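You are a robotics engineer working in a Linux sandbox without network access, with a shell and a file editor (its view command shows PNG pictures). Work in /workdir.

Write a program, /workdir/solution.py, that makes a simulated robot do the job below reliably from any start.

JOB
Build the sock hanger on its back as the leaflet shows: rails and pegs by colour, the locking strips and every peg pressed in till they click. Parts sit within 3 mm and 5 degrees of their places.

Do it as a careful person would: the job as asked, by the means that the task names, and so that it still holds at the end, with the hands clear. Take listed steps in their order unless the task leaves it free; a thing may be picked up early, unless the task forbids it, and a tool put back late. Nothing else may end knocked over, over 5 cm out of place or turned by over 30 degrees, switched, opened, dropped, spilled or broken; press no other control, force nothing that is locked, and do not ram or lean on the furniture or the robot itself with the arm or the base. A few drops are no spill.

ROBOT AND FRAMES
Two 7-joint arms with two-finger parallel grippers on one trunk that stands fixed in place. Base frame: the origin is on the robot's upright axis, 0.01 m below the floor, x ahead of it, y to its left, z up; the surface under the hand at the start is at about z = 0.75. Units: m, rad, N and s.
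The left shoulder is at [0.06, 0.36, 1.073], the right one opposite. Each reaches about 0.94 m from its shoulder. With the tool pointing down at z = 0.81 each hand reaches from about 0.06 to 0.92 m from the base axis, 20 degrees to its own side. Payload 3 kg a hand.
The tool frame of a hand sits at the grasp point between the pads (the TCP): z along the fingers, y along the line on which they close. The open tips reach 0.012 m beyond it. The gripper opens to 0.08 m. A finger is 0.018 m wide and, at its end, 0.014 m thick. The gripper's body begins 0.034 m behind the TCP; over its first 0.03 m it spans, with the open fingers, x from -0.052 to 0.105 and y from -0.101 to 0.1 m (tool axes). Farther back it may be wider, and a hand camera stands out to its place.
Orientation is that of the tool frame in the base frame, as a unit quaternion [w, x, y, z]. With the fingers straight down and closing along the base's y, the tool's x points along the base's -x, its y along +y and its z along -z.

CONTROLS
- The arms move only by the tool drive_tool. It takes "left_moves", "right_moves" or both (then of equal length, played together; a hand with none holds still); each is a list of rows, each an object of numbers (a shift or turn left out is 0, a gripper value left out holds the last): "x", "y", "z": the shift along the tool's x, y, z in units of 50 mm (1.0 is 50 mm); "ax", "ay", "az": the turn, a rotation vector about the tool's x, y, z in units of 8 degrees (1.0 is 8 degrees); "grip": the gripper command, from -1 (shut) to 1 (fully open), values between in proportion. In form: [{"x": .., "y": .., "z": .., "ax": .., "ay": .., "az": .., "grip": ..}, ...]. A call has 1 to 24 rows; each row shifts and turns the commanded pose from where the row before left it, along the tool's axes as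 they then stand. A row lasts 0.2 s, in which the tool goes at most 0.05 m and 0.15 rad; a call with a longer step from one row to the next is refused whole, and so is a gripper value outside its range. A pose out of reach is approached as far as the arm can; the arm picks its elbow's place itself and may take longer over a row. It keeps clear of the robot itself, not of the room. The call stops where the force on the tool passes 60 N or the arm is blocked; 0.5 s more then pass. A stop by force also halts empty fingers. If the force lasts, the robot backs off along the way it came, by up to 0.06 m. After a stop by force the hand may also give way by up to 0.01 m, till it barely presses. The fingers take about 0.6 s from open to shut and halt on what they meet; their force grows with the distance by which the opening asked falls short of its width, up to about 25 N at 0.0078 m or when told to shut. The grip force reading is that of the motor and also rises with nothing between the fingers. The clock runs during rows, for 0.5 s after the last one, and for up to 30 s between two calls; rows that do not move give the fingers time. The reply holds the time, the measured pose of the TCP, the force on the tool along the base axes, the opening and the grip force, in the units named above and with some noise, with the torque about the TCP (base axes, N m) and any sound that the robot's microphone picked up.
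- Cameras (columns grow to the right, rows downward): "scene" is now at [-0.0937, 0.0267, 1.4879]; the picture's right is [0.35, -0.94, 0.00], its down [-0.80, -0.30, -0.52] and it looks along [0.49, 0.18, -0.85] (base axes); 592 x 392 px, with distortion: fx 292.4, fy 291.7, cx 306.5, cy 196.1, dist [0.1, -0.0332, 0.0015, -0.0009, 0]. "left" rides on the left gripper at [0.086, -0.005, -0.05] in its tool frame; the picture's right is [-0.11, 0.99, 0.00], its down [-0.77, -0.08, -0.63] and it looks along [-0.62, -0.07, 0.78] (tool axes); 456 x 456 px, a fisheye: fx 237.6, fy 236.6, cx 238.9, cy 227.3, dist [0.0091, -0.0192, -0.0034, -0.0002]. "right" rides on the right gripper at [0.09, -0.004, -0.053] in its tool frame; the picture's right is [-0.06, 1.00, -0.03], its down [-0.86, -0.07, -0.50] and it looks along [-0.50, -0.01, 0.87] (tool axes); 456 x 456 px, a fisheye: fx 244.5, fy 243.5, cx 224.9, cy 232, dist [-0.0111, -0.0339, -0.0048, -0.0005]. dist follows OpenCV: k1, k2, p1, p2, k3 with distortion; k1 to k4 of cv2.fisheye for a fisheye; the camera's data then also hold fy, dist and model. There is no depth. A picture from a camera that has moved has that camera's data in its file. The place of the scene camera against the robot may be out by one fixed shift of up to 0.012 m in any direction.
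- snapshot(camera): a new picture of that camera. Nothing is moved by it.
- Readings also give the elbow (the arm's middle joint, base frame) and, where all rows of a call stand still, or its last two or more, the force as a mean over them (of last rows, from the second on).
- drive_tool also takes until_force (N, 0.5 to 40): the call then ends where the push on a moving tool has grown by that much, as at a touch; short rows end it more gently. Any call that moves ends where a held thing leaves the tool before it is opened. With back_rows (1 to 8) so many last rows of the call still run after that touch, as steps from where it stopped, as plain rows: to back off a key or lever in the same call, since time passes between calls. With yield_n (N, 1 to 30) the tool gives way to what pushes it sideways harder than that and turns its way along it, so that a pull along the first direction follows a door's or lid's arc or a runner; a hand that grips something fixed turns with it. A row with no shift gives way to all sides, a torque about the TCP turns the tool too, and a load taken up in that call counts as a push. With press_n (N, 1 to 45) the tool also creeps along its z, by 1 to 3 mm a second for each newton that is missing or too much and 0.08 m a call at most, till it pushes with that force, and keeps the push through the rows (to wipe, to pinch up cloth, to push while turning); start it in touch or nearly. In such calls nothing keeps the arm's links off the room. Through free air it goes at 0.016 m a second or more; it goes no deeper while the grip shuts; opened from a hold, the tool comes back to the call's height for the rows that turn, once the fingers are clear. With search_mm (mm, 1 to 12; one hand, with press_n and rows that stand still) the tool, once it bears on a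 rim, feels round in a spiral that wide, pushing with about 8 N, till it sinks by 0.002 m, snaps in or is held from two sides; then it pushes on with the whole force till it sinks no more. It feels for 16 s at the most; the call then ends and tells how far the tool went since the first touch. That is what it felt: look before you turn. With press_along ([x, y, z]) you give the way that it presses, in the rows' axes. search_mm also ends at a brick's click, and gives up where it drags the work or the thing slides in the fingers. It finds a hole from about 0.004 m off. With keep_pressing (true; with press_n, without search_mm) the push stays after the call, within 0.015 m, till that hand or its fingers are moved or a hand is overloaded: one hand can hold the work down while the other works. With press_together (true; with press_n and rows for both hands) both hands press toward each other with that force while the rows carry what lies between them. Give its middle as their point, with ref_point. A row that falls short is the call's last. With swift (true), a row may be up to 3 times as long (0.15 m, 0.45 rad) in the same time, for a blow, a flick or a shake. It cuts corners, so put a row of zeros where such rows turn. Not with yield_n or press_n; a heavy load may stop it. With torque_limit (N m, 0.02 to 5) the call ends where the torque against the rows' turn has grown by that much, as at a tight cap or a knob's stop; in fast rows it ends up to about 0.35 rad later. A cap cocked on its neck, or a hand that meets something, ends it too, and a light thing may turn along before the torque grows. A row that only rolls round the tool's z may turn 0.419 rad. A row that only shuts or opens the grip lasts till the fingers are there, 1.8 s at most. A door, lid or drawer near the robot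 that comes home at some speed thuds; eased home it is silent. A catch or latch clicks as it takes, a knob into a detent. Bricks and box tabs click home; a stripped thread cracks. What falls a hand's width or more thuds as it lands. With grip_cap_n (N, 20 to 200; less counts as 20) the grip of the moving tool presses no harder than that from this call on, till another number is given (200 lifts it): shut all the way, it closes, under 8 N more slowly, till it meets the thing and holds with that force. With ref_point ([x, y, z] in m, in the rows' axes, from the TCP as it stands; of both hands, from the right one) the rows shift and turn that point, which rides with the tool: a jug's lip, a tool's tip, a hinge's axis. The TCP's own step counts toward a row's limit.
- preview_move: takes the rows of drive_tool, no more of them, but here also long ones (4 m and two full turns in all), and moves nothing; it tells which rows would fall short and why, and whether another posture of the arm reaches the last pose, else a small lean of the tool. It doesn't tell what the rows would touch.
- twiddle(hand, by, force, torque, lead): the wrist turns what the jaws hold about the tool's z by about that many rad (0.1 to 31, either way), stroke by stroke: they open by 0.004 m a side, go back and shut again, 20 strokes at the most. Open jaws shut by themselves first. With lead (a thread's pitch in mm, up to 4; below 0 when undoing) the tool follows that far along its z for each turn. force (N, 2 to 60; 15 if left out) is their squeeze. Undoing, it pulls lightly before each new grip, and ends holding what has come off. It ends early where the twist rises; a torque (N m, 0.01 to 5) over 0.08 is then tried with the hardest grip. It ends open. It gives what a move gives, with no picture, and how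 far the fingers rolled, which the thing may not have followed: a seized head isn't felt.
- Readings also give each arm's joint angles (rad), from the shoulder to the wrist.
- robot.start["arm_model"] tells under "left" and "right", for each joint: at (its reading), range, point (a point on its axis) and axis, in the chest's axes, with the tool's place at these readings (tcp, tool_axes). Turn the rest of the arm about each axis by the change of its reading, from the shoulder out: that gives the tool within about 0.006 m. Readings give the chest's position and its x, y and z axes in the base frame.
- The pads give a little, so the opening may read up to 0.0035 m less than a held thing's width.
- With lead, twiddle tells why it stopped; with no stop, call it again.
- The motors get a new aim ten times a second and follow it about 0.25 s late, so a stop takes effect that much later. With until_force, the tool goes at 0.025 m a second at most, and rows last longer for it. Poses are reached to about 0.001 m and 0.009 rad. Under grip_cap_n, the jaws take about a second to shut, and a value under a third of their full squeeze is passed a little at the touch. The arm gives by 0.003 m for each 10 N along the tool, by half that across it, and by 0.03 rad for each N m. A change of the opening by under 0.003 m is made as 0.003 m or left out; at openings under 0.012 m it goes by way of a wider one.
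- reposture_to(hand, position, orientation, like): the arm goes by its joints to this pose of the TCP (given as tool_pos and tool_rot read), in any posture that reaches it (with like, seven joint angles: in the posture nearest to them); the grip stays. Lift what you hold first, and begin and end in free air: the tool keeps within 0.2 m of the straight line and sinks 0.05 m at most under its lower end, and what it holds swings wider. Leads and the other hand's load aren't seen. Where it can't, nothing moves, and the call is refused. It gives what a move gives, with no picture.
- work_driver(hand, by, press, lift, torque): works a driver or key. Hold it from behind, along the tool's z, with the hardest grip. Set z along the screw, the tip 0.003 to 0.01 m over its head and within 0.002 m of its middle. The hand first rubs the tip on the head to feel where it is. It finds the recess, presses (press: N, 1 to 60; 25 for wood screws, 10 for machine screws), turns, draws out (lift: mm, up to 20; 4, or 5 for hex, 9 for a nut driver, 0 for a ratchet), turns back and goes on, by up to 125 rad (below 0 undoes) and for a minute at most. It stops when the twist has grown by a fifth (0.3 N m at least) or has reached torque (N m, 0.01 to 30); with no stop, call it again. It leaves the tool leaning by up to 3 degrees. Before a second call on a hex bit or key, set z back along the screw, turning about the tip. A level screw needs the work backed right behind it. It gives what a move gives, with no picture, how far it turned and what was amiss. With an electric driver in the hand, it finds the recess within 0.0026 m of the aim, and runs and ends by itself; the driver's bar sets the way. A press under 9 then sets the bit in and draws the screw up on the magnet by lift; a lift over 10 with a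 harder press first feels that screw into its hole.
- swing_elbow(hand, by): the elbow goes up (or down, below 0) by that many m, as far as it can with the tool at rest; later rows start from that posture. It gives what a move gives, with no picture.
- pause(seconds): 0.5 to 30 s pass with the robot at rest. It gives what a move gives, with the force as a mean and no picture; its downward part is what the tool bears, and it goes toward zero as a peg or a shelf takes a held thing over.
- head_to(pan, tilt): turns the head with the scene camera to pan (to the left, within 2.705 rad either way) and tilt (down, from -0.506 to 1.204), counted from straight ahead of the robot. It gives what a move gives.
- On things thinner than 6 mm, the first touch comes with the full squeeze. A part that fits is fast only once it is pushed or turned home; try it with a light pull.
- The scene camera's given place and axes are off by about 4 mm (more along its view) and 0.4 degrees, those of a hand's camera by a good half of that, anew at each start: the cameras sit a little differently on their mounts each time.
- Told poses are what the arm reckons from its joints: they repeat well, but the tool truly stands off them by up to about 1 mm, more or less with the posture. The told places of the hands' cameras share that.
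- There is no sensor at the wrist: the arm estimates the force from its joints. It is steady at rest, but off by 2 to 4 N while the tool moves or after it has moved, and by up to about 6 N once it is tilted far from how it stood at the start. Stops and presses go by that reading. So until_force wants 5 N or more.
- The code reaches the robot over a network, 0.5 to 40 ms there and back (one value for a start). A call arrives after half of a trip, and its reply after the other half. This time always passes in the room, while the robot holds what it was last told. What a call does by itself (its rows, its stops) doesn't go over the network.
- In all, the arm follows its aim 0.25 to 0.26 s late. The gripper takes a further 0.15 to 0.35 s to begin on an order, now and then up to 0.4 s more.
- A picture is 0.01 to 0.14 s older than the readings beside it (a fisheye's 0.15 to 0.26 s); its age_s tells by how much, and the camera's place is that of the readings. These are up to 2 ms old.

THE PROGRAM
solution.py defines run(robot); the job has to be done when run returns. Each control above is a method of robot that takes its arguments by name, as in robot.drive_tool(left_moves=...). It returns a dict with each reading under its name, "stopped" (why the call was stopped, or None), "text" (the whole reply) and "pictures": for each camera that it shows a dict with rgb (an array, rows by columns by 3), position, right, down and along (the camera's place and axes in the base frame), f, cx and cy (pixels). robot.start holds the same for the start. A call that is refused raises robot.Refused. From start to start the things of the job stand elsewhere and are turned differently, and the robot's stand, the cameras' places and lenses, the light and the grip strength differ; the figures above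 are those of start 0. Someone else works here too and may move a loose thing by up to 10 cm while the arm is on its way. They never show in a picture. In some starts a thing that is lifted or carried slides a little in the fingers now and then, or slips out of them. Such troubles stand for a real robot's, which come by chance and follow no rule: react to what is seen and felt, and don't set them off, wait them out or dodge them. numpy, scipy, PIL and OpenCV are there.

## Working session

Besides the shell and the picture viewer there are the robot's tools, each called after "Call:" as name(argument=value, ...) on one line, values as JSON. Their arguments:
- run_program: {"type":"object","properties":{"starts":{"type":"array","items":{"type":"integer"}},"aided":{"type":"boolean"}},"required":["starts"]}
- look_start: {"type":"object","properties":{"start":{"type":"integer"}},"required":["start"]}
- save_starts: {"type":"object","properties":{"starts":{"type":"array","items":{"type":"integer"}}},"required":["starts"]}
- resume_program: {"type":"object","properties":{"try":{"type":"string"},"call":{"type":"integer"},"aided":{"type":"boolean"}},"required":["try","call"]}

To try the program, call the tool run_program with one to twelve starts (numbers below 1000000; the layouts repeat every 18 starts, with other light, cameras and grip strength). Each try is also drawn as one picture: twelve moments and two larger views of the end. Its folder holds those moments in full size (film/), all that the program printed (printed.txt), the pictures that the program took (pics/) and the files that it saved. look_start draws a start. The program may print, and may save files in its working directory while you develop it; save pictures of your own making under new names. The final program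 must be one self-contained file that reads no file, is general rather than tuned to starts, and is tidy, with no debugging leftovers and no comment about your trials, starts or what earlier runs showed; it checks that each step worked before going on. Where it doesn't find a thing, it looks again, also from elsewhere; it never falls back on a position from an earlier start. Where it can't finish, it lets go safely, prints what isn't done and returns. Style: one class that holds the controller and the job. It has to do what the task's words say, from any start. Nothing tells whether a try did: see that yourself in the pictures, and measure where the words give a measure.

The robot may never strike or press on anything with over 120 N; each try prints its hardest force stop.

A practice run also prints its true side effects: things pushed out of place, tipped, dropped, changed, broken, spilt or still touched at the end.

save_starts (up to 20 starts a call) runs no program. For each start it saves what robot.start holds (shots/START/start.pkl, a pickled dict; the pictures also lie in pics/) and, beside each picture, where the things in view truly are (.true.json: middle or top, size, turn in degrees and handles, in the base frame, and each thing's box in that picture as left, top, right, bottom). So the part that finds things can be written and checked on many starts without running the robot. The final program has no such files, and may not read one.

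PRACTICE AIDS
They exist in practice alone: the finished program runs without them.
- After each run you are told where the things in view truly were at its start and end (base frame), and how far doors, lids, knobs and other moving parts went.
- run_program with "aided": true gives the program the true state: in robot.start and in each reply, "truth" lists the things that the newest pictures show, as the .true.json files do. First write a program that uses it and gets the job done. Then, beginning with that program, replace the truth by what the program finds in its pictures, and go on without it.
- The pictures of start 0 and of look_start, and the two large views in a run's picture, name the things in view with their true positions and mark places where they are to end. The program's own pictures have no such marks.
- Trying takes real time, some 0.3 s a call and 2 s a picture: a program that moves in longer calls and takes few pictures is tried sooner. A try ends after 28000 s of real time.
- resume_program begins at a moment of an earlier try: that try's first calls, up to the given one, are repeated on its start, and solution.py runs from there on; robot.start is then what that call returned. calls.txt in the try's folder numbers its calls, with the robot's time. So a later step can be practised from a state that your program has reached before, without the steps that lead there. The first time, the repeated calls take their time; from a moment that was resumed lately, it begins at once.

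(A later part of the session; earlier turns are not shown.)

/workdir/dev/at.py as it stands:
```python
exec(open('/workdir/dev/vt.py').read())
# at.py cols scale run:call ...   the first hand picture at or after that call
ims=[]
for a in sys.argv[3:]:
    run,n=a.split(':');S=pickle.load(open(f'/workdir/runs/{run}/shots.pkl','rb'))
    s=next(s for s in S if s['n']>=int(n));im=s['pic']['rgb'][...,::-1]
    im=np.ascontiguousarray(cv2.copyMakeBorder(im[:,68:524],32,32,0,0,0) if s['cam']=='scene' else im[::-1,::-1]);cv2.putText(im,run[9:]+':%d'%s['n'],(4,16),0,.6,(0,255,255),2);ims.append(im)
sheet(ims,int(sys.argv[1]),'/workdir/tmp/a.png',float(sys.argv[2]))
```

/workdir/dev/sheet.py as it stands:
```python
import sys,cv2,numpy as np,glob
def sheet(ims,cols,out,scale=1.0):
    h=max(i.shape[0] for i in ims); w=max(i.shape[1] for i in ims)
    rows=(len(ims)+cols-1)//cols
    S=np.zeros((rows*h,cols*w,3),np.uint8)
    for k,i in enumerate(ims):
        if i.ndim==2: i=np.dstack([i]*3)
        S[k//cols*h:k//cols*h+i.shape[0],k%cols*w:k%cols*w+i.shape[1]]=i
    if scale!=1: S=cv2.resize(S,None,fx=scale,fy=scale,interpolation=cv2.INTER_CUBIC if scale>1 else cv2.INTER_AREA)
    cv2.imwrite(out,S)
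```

View /workdir/tmp/a.png

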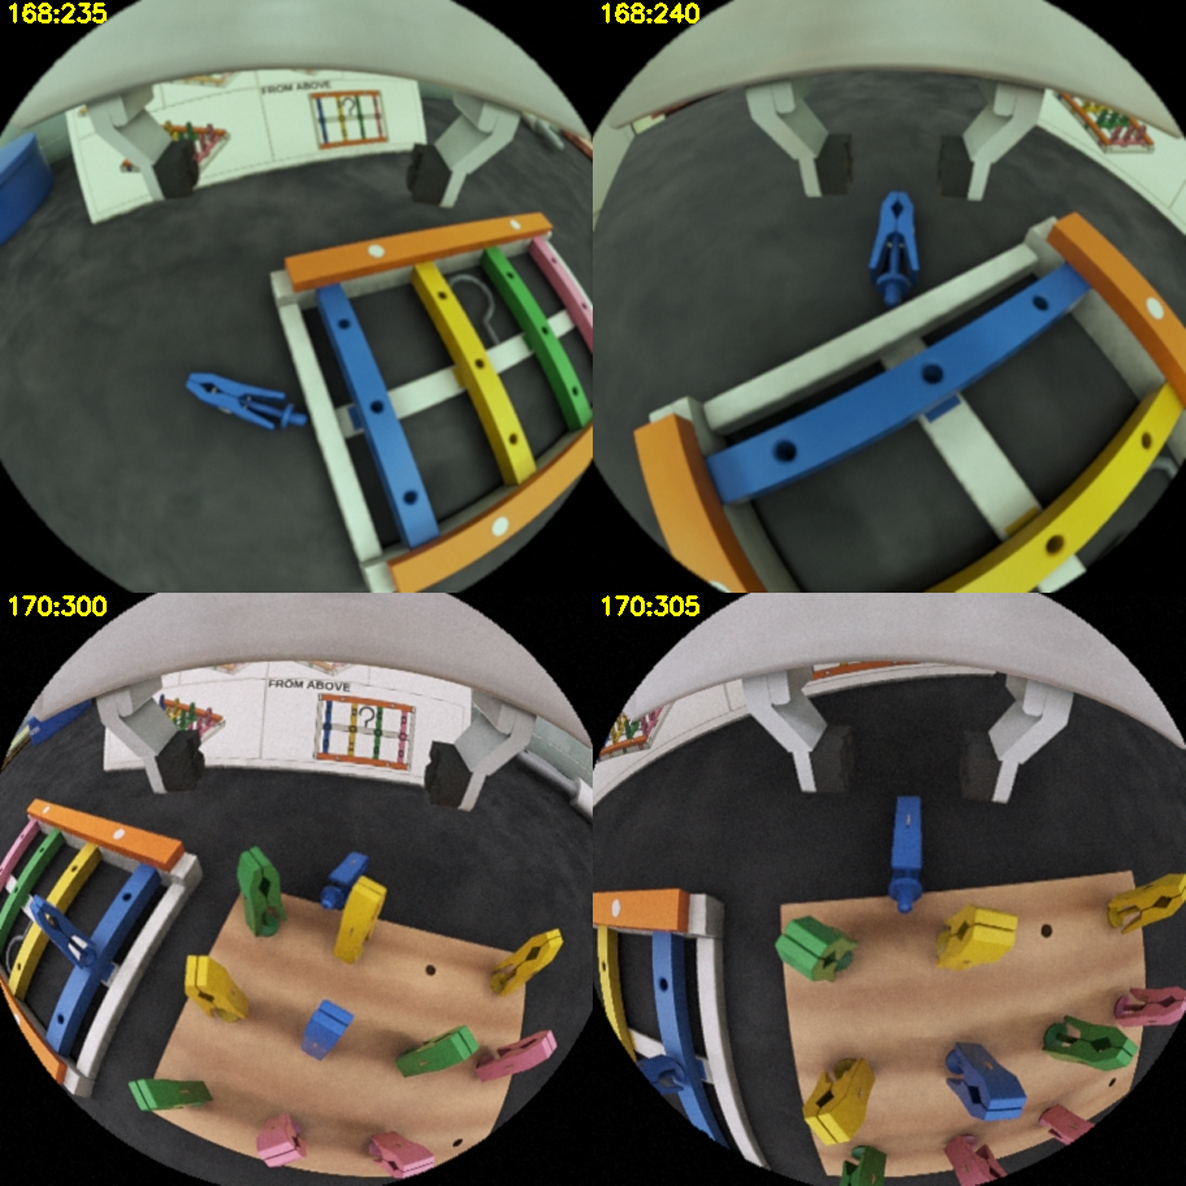

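```bash
cd /workdir && python3 dev/tr.py 046_start168 568 19 | grep -v "^ fit" | grep -v snapshot; python3 dev/tr.py 046_start173 513 22 | grep -v "^ fit" | grep -v snapshot; python3 dev/at.py 3 0.95 046_start169:243 046_start169:436 046_start169:420 046_start168:515 046_start168:577 046_start173:522; cat dev/vt.py
```

```text
568 r 5 480.3 -82.2 862.3 y 40.7 L-0.3 0.1 F [0.3 0.7 -1.5] g20.6 0.1 
-- cart [501.79 104.67 750.29 0. 0. 6.23]
569 r 15 411.7 302.6 827.8 y 96.2 L-0.1 -0.1 F [-0.7 -0.8 -1.4] g31.5 0.1 
570 r 2 uf12 410.4 302.7 776.8 y 96.2 L-0.1 -0.1 F [-1.4 -1.3 -0.2] g31.5 0.0 
571 r 1 {'grip_cap_n': 36} 410.4 302.7 776.9 y 96.1 L-0.1 -0.1 F [-1.6 -1.5 -0.4] g20.9 36.0 
572 r 24 409.1 315.4 831.6 y 96.3 L0.3 14.5 F [-0.2 0.8 -5.0] g20.9 36.4 {'right hand out of reach approached as far as the arm can': 'row 9 (row 9: the arm is stretched; short by 0.006 m and 0.035 ra
573 r 17 413.4 198.0 776.9 y 96.5 L-0.1 -0.7 F [-1.0 -2.2 11.4] g20.9 35.9 
574 r 1 413.5 198.2 777.2 y 96.5 L-0.0 -0.6 F [0.7 -2.3 -0.7] g32.0 0.0 
575 r 5 413.3 194.7 818.5 y 96.5 L0.1 -1.6 F [-1.4 -0.5 -1.3] g32.0 0.1 
576 r 12 508.8 111.6 950.9 y 46.7 L-0.1 -0.2 F [0.3 0.2 -0.5] g80.1 0.0 J [0.5 0.5 0.4 1.8 -0.2 0.9 0.1] 
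-- search white frame
-- cart [501.79 104.67 750.29 0. 0. 6.23]
578 r 12 413.4 198.2 827.0 y 96.1 L0.3 0.2 F [-1.5 -0.9 -0.7] g32.0 0.1 
579 r 2 uf12 413.8 198.0 776.9 y 96.6 L0.3 0.2 F [0.0 1.4 -0.8] g32.0 0.1 
580 r 1 {'grip_cap_n': 36} 414.1 197.5 776.6 y 96.6 L-0.2 0.2 F [-0.6 -0.4 -0.8] g20.9 36.3 
581 r 24 415.5 36.7 835.6 y 96.1 L0.0 15.6 F [0.6 0.4 -4.2] g20.9 36.1 
582 r 8 417.4 20.5 776.8 y 96.3 L0.0 0.2 F [-0.6 -0.1 -2.6] g20.9 36.2 
583 r 1 417.3 20.3 775.6 y 96.3 L-0.0 -0.3 F [-1.6 -0.3 -0.7] g32.0 0.0 
584 r 5 416.7 20.9 826.0 y 96.3 L-0.0 -0.3 F [-1.5 -0.8 -1.3] g32.0 0.0 
585 r 12 510.0 111.9 949.6 y 46.5 L-0.0 0.3 F [0.0 -0.4 -0.4] g79.6 0.1 J [0.5 0.5 0.4 1.8 -0.2 0.9 0.1] 
-- search white frame
-- take yellow peg 9 right 1.88 [0. 0. 54.77 0. 0. 0.] gap 23.5 to yellow rail -0.052000000000000005 0
513 r 5 704.0 -306.3 835.6 y 3.4 L-0.3 -1.1 F [0.7 0.3 0.7] g19.4 0.0 
-- cart [574.85 95.37 733.07 0. 0. 15.38]
514 r 22 458.3 288.0 806.8 y 105.5 L0.2 0.3 F [0.8 0.7 3.0] g30.5 0.0 
515 r 2 uf12 457.1 287.2 758.5 y 105.5 L0.0 0.2 F [0.6 0.4 1.9] g30.5 0.1 
516 r 1 {'grip_cap_n': 36} 457.6 287.0 758.7 y 105.5 L-0.0 -0.3 F [0.5 -0.8 0.9] g19.2 33.2 
517 r 24 453.2 298.2 808.7 y 105.4 L0.1 14.7 F [1.7 -0.5 -0.4] g19.2 33.5 {'right hand out of reach approached as far as the arm can': 'row 9 (row 9: the arm is stretched; short by 0.005 m and 0.035 r
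518 r 17 477.1 181.9 758.7 y 105.4 L-0.3 -0.2 F [-0.4 0.1 14.3] g19.2 32.5 
519 r 1 476.8 182.1 758.7 y 105.3 L-0.2 -0.1 F [-0.7 0.7 2.0] g30.2 0.1 
520 r 5 476.7 179.0 801.1 y 105.4 L-0.2 -1.3 F [2.1 -0.1 0.4] g30.2 0.0 
521 r 14 582.6 102.6 932.9 y 41.5 L0.0 0.1 F [0.8 -0.7 -1.3] g79.9 0.1 J [0.5 0.6 0.3 1.6 -0.2 1.0 0.1] 
-- search white frame
-- cart [574.85 95.37 733.07 0. 0. 15.38]
523 r 24 267.8 -741.0 1040.8 y -60.5 L0.0 0.2 F [1.3 0.0 1.1] g79.9 0.0 J [-0.5 -0.3 -0.5 2.5 -0.2 1.0 0.1] 
524 r 5 254.5 -777.8 1040.5 y -65.1 L0.1 0.2 F [-1.2 -0.8 3.4] g79.9 0.1 J [-0.6 -0.3 -0.6 2.4 -0.2 1.0 0.1] 
525 repos r 0 254.0 -776.9 1042.8 y -65.0 L0.1 -0.2 F [-1.0 0.4 -0.3] g79.9 0.1 J [-1.2 -0.2 0.1 2.4 0.0 1.0 -0.0] 
526 l 24 642.0 228.2 807.5 y -74.7 L0.1 -0.1 F [-0.2 -1.1 0.7] g31.9 0.1 
527 l 2 uf12 641.8 228.7 757.5 y -74.7 L0.1 -0.1 F [-0.1 -0.8 -0.3] g31.9 0.0 
528 l 1 {'grip_cap_n': 36} 642.0 228.8 757.6 y -74.7 L-0.4 -0.0 F [-0.5 -1.0 -0.9] g19.2 33.2 
529 l 24 672.6 65.0 813.3 y -74.6 L0.3 -15.8 F [-0.1 -1.1 -2.5] g19.2 33.0 
530 l 8 676.7 51.0 758.3 y -74.3 L0.1 0.1 F [0.4 -1.6 -0.8] g19.2 32.6 
531 l 1 676.8 51.1 758.1 y -74.3 L0.1 0.1 F [0.3 -1.3 1.0] g30.2 0.2 
532 l 5 676.9 51.0 807.9 y -74.3 L0.1 0.1 F [0.9 -2.0 0.4] g30.2 0.1 
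533 l 12 583.9 91.1 932.4 y -27.3 L0.1 -0.1 F [-1.2 -1.6 1.2] g79.9 0.1 J [1.3 0.4 -0.8 2.0 0.4 0.8 -0.3] 
-- search white frame
-- take yellow peg 3 right 1.76 [0. 0. 44.53 0. 0. 180.] gap 17.5 to yellow rail 0.052000000000000005 0
import sys,pickle,json,glob,time
sys.path.insert(0,'/workdir/dev'); sys.path.insert(0,'/workdir/tmp')
from sheet import sheet
for f in sorted(glob.glob('/workdir/src/*.py')): exec(compile(open(f).read(),f,'exec'))
np.set_printoptions(precision=2,suppress=True,linewidth=200)
def six(p): return untwist(p)/spread(1,1,1,1,1,1)
def hand_of(r,h):
    q=r[h+'_tool_rot'];P=shift(*r[h+'_tool_pos']);P[:3,:3]=Rotation.from_quat(q[1:]+q[:1]).as_matrix();return P@TOOL_TO_HAND
def overlay(view,things,scale,k=2,solids=(),flip=True):
    im=cv2.resize(np.clip(view.rgb[...,::-1],0,255).astype(np.uint8),None,fx=k,fy=k,interpolation=cv2.INTER_CUBIC)
    for t,pose in things:
        own=[(pose,t.shape.boxes*scale)] if t.kind=='frame' else []
        P,u,n,kind=usable_edges(view,t.shape.edges,pose,scale,[*own,*solids],t.kind=='rail')
        if not len(P): continue
        off,hit=find_steps(view,t.colour,u,n,kind,2)
        for a,b,o,h in zip(u,n,off,hit):
            p=(a+.5)*k-.5
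            col=(0,255,0) if h and abs(o)<.8 else (0,0,255)
            cv2.circle(im,tuple(np.int32(p+.5)),1,col,-1)
            if h: cv2.line(im,tuple(np.int32(p+.5)),tuple(np.int32(p+.5+b*o*k*5)),(255,0,255),1)
    return np.ascontiguousarray(im[::-1,::-1]) if flip else im
def shots(run):
    S=pickle.load(open(f'/workdir/runs/{run}/shots.pkl','rb'));V=[]
    for s in S:
        c=s['cam'];v=view_of(s['pic'],camera_pose(s['pic']),*(() if c=='scene' else (hand_of(s['reading'],c),s['reading'][c+'_finger_gap'])))
        v.tag,v.cam,v.n,v.truth=s['tag'],c,s['n'],s['truth'];V.append(v)
    return V
def bgr(v):
    im=np.clip(v.rgb[...,::-1],0,255).astype(np.uint8)
    return np.ascontiguousarray(im if v.cam=='scene' else im[::-1,::-1])
def calibrated():
    from truth import truth
    for k,(run,s,q) in pickle.load(open('/workdir/tmp/cal2.pkl','rb')).items():
        V=shots(run)
        for v in V:
            if v.cam!='scene': v.pose=v.pose@q[v.cam].mount
        yield k,s,{h:q[h].pose for h in q},V,truth(k)
def job_of(run):
    j=HangerBuilder.__new__(HangerBuilder);j.__dict__.update(pickle.load(open(f'/workdir/runs/{run}/state.pkl','rb')))
    V=shots(run)
    for v in V: v.pose=v.pose@j.mounts[v.cam]
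    for t in j.things: t.shape=SHAPES[t.kind]
    return j,V
```

View /workdir/tmp/a.png

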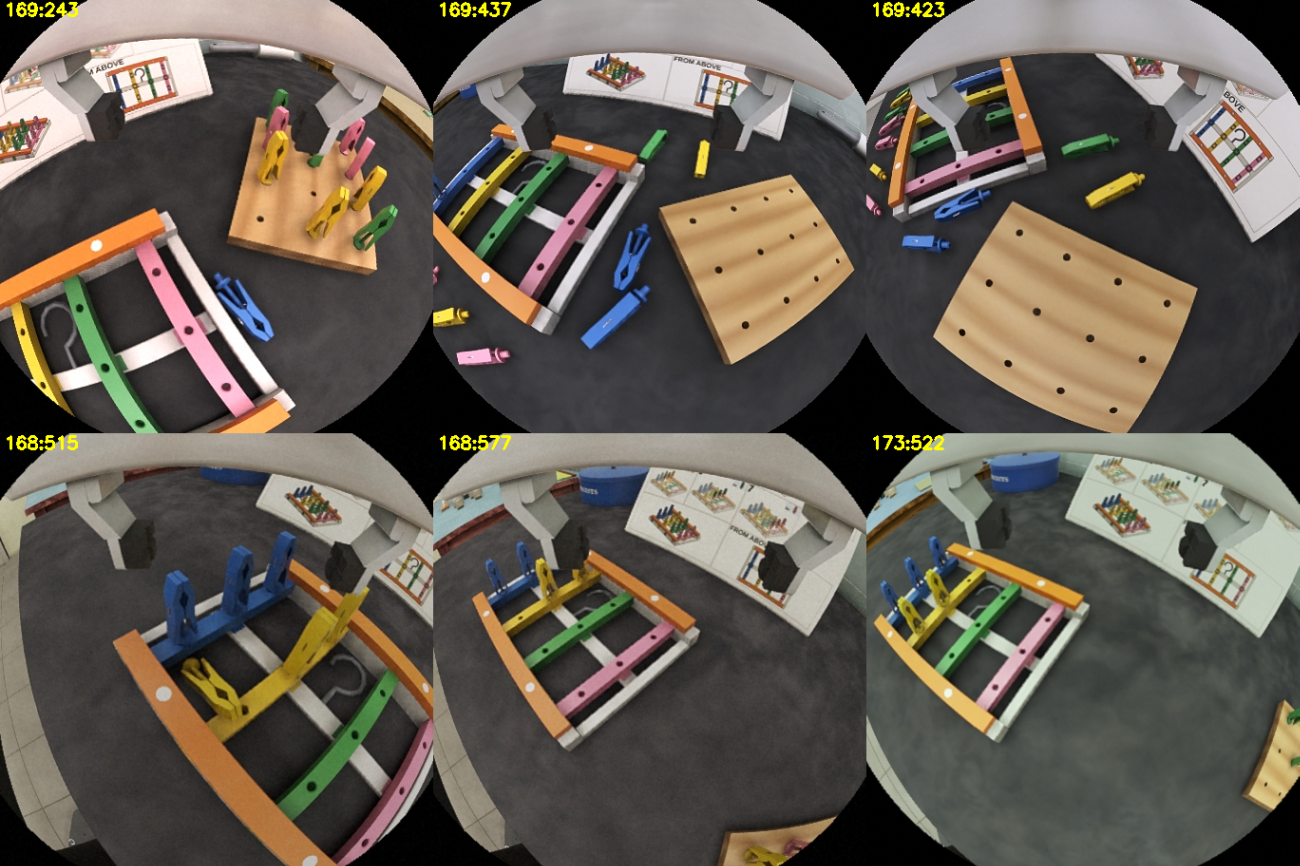

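```bash
cd /workdir && grep -o "^[0-9]* drive . [0-9]* .*out of reach.*" runs/0[3-4]*/trace.txt | sed -E 's/ t [0-9.]+ .*\{/ {/' | cut -c1-420 | head -30
```

```text
runs/031_start83/trace.txt:243 drive r 2 {'until_force': 7} {'right hand out of reach, approached as far as the arm can': 'row 1 (row 1: the arm is stretched; short by 0.011 m and 0.0 rad)'}
runs/031_start83/trace.txt:244 drive r 2  {'right hand out of reach, approached as far as the arm can': 'row 1 (row 1: the arm is stretched; short by 0.007 m and 0.0 rad)'}
runs/031_start83/trace.txt:245 drive r 2  {'right hand out of reach, approached as far as the arm can': 'row 1 (row 1: the arm is stretched; short by 0.007 m and 0.0 rad)'}
runs/031_start83/trace.txt:246 drive r 2  {'right hand out of reach, approached as far as the arm can': 'row 1 (row 1: the arm is stretched; short by 0.007 m and 0.0 rad)'}
runs/031_start83/trace.txt:247 drive r 2  {'right hand out of reach, approached as far as the arm can': 'row 1 (row 1: the arm is stretched; short by 0.007 m and 0.0 rad)'}
runs/031_start83/trace.txt:248 drive r 2  {'right hand out of reach, approached as far as the arm can': 'row 1 (row 1: the arm is stretched; short by 0.007 m and 0.0 rad)'}
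runs/031_start83/trace.txt:249 drive r 2  {'right hand out of reach, approached as far as the arm can': 'row 1 (row 1: the arm is stretched; short by 0.006 m and 0.0 rad)'}
runs/031_start83/trace.txt:250 drive r 2  {'right hand out of reach, approached as far as the arm can': 'row 1 (row 1: the arm is stretched; short by 0.006 m and 0.0 rad)'}
runs/031_start83/trace.txt:251 drive r 2  {'right hand out of reach, approached as far as the arm can': 'row 1 (row 1: the arm is stretched; short by 0.006 m and 0.0 rad)'}
runs/031_start83/trace.txt:252 drive r 2  {'right hand out of reach, approached as far as the arm can': 'row 1 (row 1: the arm is stretched; short by 0.006 m and 0.0 rad)'}
runs/031_start83/trace.txt:253 drive r 2  {'right hand out of reach, approached as far as the arm can': 'row 1 (row 1: the arm is stretched; short by 0.006 m and 0.0 rad)'}
runs/031_start83/trace.txt:254 drive r 2  {'right hand out of reach, approached as far as the arm can': 'row 1 (row 1: the arm is stretched; short by 0.006 m and 0.0 rad)'}
runs/031_start83/trace.txt:255 drive r 2  {'right hand out of reach, approached as far as the arm can': 'row 1 (row 1: the arm is stretched; short by 0.006 m and 0.0 rad)'}
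runs/031_start83/trace.txt:256 drive r 2  {'right hand out of reach, approached as far as the arm can': 'row 1 (row 1: the arm is stretched; short by 0.006 m and 0.0 rad)'}
runs/031_start83/trace.txt:257 drive r 2  {'right hand out of reach, approached as far as the arm can': 'row 1 (row 1: the arm is stretched; short by 0.006 m and 0.0 rad)'}
runs/031_start83/trace.txt:258 drive r 2  {'right hand out of reach, approached as far as the arm can': 'row 1 (row 1: the arm is stretched; short by 0.006 m and 0.0 rad)'}
runs/031_start83/trace.txt:259 drive r 2  {'right hand out of reach, approached as far as the arm can': 'row 1 (row 1: the arm is stretched; short by 0.006 m and 0.0 rad)'}
runs/031_start83/trace.txt:260 drive r 2  {'right hand out of reach, approached as far as the arm can': 'row 1 (row 1: the arm is stretched; short by 0.006 m and 0.0 rad)'}
runs/031_start83/trace.txt:261 drive r 2  {'right hand out of reach, approached as far as the arm can': 'row 1 (row 1: the arm is stretched; short by 0.006 m and 0.0 rad)'}
runs/031_start83/trace.txt:262 drive r 2  {'right hand out of reach, approached as far as the arm can': 'row 1 (row 1: the arm is stretched; short by 0.007 m and 0.0 rad)'}
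runs/031_start83/trace.txt:263 drive r 2  {'right hand out of reach, approached as far as the arm can': 'row 1 (row 1: the arm is stretched; short by 0.007 m and 0.0 rad)'}
runs/031_start83/trace.txt:264 drive r 2  {'right hand out of reach, approached as far as the arm can': 'row 1 (row 1: the arm is stretched; short by 0.007 m and 0.0 rad)'}
runs/031_start83/trace.txt:265 drive r 2  {'right hand out of reach, approached as far as the arm can': 'row 1 (row 1: the arm is stretched; short by 0.007 m and 0.0 rad)'}
runs/031_start83/trace.txt:266 drive r 2  {'right hand out of reach, approached as far as the arm can': 'row 1 (row 1: the arm is stretched; short by 0.007 m and 0.0 rad)'}
runs/031_start83/trace.txt:267 drive r 2  {'right hand out of reach, approached as far as the arm can': 'row 1 (row 1: the arm is stretched; short by 0.007 m and 0.0 rad)'}
runs/031_start83/trace.txt:268 drive r 2  {'right hand out of reach, approached as far as the arm can': 'row 1 (row 1: the arm is stretched; short by 0.007 m and 0.0 rad)'}
runs/031_start83/trace.txt:269 drive r 2  {'right hand out of reach, approached as far as the arm can': 'row 1 (row 1: the arm is stretched; short by 0.007 m and 0.0 rad)'}
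runs/031_start83/trace.txt:270 drive r 2  {'right hand out of reach, approached as far as the arm can': 'row 1 (row 1: the arm is stretched; short by 0.007 m and 0.0 rad)'}
runs/031_start83/trace.txt:271 drive r 2  {'right hand out of reach, approached as far as the arm can': 'row 1 (row 1: the arm is stretched; short by 0.007 m and 0.0 rad)'}
runs/031_start83/trace.txt:272 drive r 2  {'right hand out of reach, approached as far as the arm can': 'row 1 (row 1: the arm is stretched; short by 0.007 m and 0.0 rad)'}
```

```bash
cd /workdir && grep -o "^[0-9]* drive . [0-9]* .*out of reach.*" runs/03[2-9]*/trace.txt runs/04*/trace.txt | sed -E 's/ t [0-9.]+ .*\{/ {/; s/hand out of reach, approached as far as the arm can//; s/runs.//; s/.trace.txt//' | cut -c1-200 | head -24
```

```text
032_start84:375 drive r 17  {'right ': 'row 12 (row 12: joint 1 at its end (1 is at the shoulder); short by 0.036 m and 0.07 rad)', 'stops so far': '2, the hardest at 97 N'}
032_start84:377 drive r 8  {'right ': 'row 2 (row 2: joint 1 at its end (1 is at the shoulder); short by 0.01 m and 0.035 rad)', 'stops so far': '2, the hardest at 97 N'}
032_start84:378 drive r 3 {'until_force': 7} {'right ': 'row 1 (row 1: joint 1 at its end (1 is at the shoulder); short by 0.021 m and 0.052 rad)', 'stops so far': '2, the hardest at 97 N'}
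032_start84:379 drive r 3  {'right ': 'row 1 (row 1: joint 1 at its end (1 is at the shoulder); short by 0.016 m and 0.07 rad)', 'stops so far': '2, the hardest at 97 N'}
032_start84:380 drive r 3  {'right ': 'row 1 (row 1: joint 1, 2 at its end (1 is at the shoulder); short by 0.011 m and 0.035 rad)', 'stops so far': '2, the hardest at 97 N'}
032_start84:381 drive r 2  {'right ': 'row 1 (row 1: joint 1 at its end (1 is at the shoulder); short by 0.024 m and 0.105 rad)', 'stops so far': '2, the hardest at 97 N'}
032_start84:382 drive r 2  {'right ': 'row 1 (row 1: joint 1 at its end (1 is at the shoulder); short by 0.023 m and 0.087 rad)', 'stops so far': '2, the hardest at 97 N'}
032_start84:383 drive r 2  {'right ': 'row 1 (row 1: joint 1 at its end (1 is at the shoulder); short by 0.023 m and 0.087 rad)', 'stops so far': '2, the hardest at 97 N'}
032_start84:384 drive r 2  {'right ': 'row 1 (row 1: joint 1 at its end (1 is at the shoulder); short by 0.022 m and 0.087 rad)', 'stops so far': '2, the hardest at 97 N'}
032_start84:385 drive r 2  {'right ': 'row 1 (row 1: joint 1 at its end (1 is at the shoulder); short by 0.022 m and 0.087 rad)', 'stops so far': '2, the hardest at 97 N'}
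032_start84:386 drive r 2  {'right ': 'row 1 (row 1: joint 1 at its end (1 is at the shoulder); short by 0.021 m and 0.07 rad)', 'stops so far': '2, the hardest at 97 N'}
032_start84:387 drive r 2  {'right ': 'row 1 (row 1: joint 1 at its end (1 is at the shoulder); short by 0.021 m and 0.07 rad)', 'stops so far': '2, the hardest at 97 N'}
032_start84:388 drive r 2  {'right ': 'row 1 (row 1: joint 1 at its end (1 is at the shoulder); short by 0.02 m and 0.07 rad)', 'stops so far': '2, the hardest at 97 N'}
032_start84:389 drive r 2  {'right ': 'row 1 (row 1: joint 1 at its end (1 is at the shoulder); short by 0.02 m and 0.07 rad)', 'stops so far': '2, the hardest at 97 N'}
032_start84:390 drive r 2  {'right ': 'row 1 (row 1: joint 1 at its end (1 is at the shoulder); short by 0.02 m and 0.07 rad)', 'stops so far': '2, the hardest at 97 N'}
032_start84:391 drive r 2  {'right ': 'row 1 (row 1: joint 1 at its end (1 is at the shoulder); short by 0.02 m and 0.052 rad)', 'stops so far': '2, the hardest at 97 N'}
032_start84:392 drive r 2  {'right ': 'row 1 (row 1: joint 1 at its end (1 is at the shoulder); short by 0.019 m and 0.052 rad)', 'stops so far': '2, the hardest at 97 N'}
032_start84:393 drive r 2  {'right ': 'row 1 (row 1: joint 1 at its end (1 is at the shoulder); short by 0.019 m and 0.052 rad)', 'stops so far': '2, the hardest at 97 N'}
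032_start84:394 drive r 2  {'right ': 'row 1 (row 1: joint 1 at its end (1 is at the shoulder); short by 0.019 m and 0.052 rad)', 'stops so far': '2, the hardest at 97 N'}
032_start84:395 drive r 2  {'right ': 'row 1 (row 1: joint 1 at its end (1 is at the shoulder); short by 0.019 m and 0.052 rad)', 'stops so far': '2, the hardest at 97 N'}
032_start84:396 drive r 2  {'right ': 'row 1 (row 1: joint 1 at its end (1 is at the shoulder); short by 0.018 m and 0.052 rad)', 'stops so far': '2, the hardest at 97 N'}
032_start84:397 drive r 2  {'right ': 'row 1 (row 1: joint 1 at its end (1 is at the shoulder); short by 0.019 m and 0.052 rad)', 'stops so far': '2, the hardest at 97 N'}
032_start84:398 drive r 2  {'right ': 'row 1 (row 1: joint 1 at its end (1 is at the shoulder); short by 0.017 m and 0.052 rad)', 'stops so far': '2, the hardest at 97 N'}
032_start84:399 drive r 2  {'right ': 'row 1 (row 1: joint 1 at its end (1 is at the shoulder); short by 0.018 m and 0.052 rad)', 'stops so far': '2, the hardest at 97 N'}
```

```bash
cd /workdir && grep -o "^[0-9]* drive . [0-9]* .*out of reach.*" runs/03[3-9]*/trace.txt runs/04*/trace.txt | sed -E 's/ t [0-9.]+ .*\{/ {/; s/hand out of reach, approached as far as the arm can//; s/runs.//; s/.trace.txt//; s/, .stops so.*//; s/.1 is at the shoulder.//' | cut -c1-160 | awk -F: 'c[$1]++<3' | head -24
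```

```text
036_start97:16 drive r 18  {'right ': 'row 15 (row 15: the arm is stretched; short by 0.003 m and 0.017 rad)'}
045_start169:16 drive r 18  {'right ': 'row 15 (row 15: the arm is stretched; short by 0.003 m and 0.017 rad)'}
045_start172:309 drive l 16  {'left ': 'row 8 (row 8: joint 1 at its end ; short by 0.03 m and 0.017 rad)'}
046_start168:523 drive r 18  {'right ': 'row 9 (row 9: the arm is stretched; short by 0.008 m and 0.0 rad)'
046_start168:525 drive r 5  {'right ': 'row 1 (row 1: the arm is stretched; short by 0.009 m and 0.0 rad)'
046_start168:572 drive r 24  {'right ': 'row 9 (row 9: the arm is stretched; short by 0.006 m and 0.035 rad)'
046_start169:645 drive l 14  {'left ': 'row 10 (row 10: joint 1 at its end ; short by 0.02 m and 0.105 rad)'
046_start173:444 drive r 18  {'right ': 'row 9 (row 9: the arm is stretched; short by 0.004 m and 0.0 rad)'}
046_start173:446 drive r 5  {'right ': 'row 2 (row 2: the arm is stretched; short by 0.017 m and 0.0 rad)'}
046_start173:517 drive r 24  {'right ': 'row 9 (row 9: the arm is stretched; short by 0.005 m and 0.035 rad)'}
```

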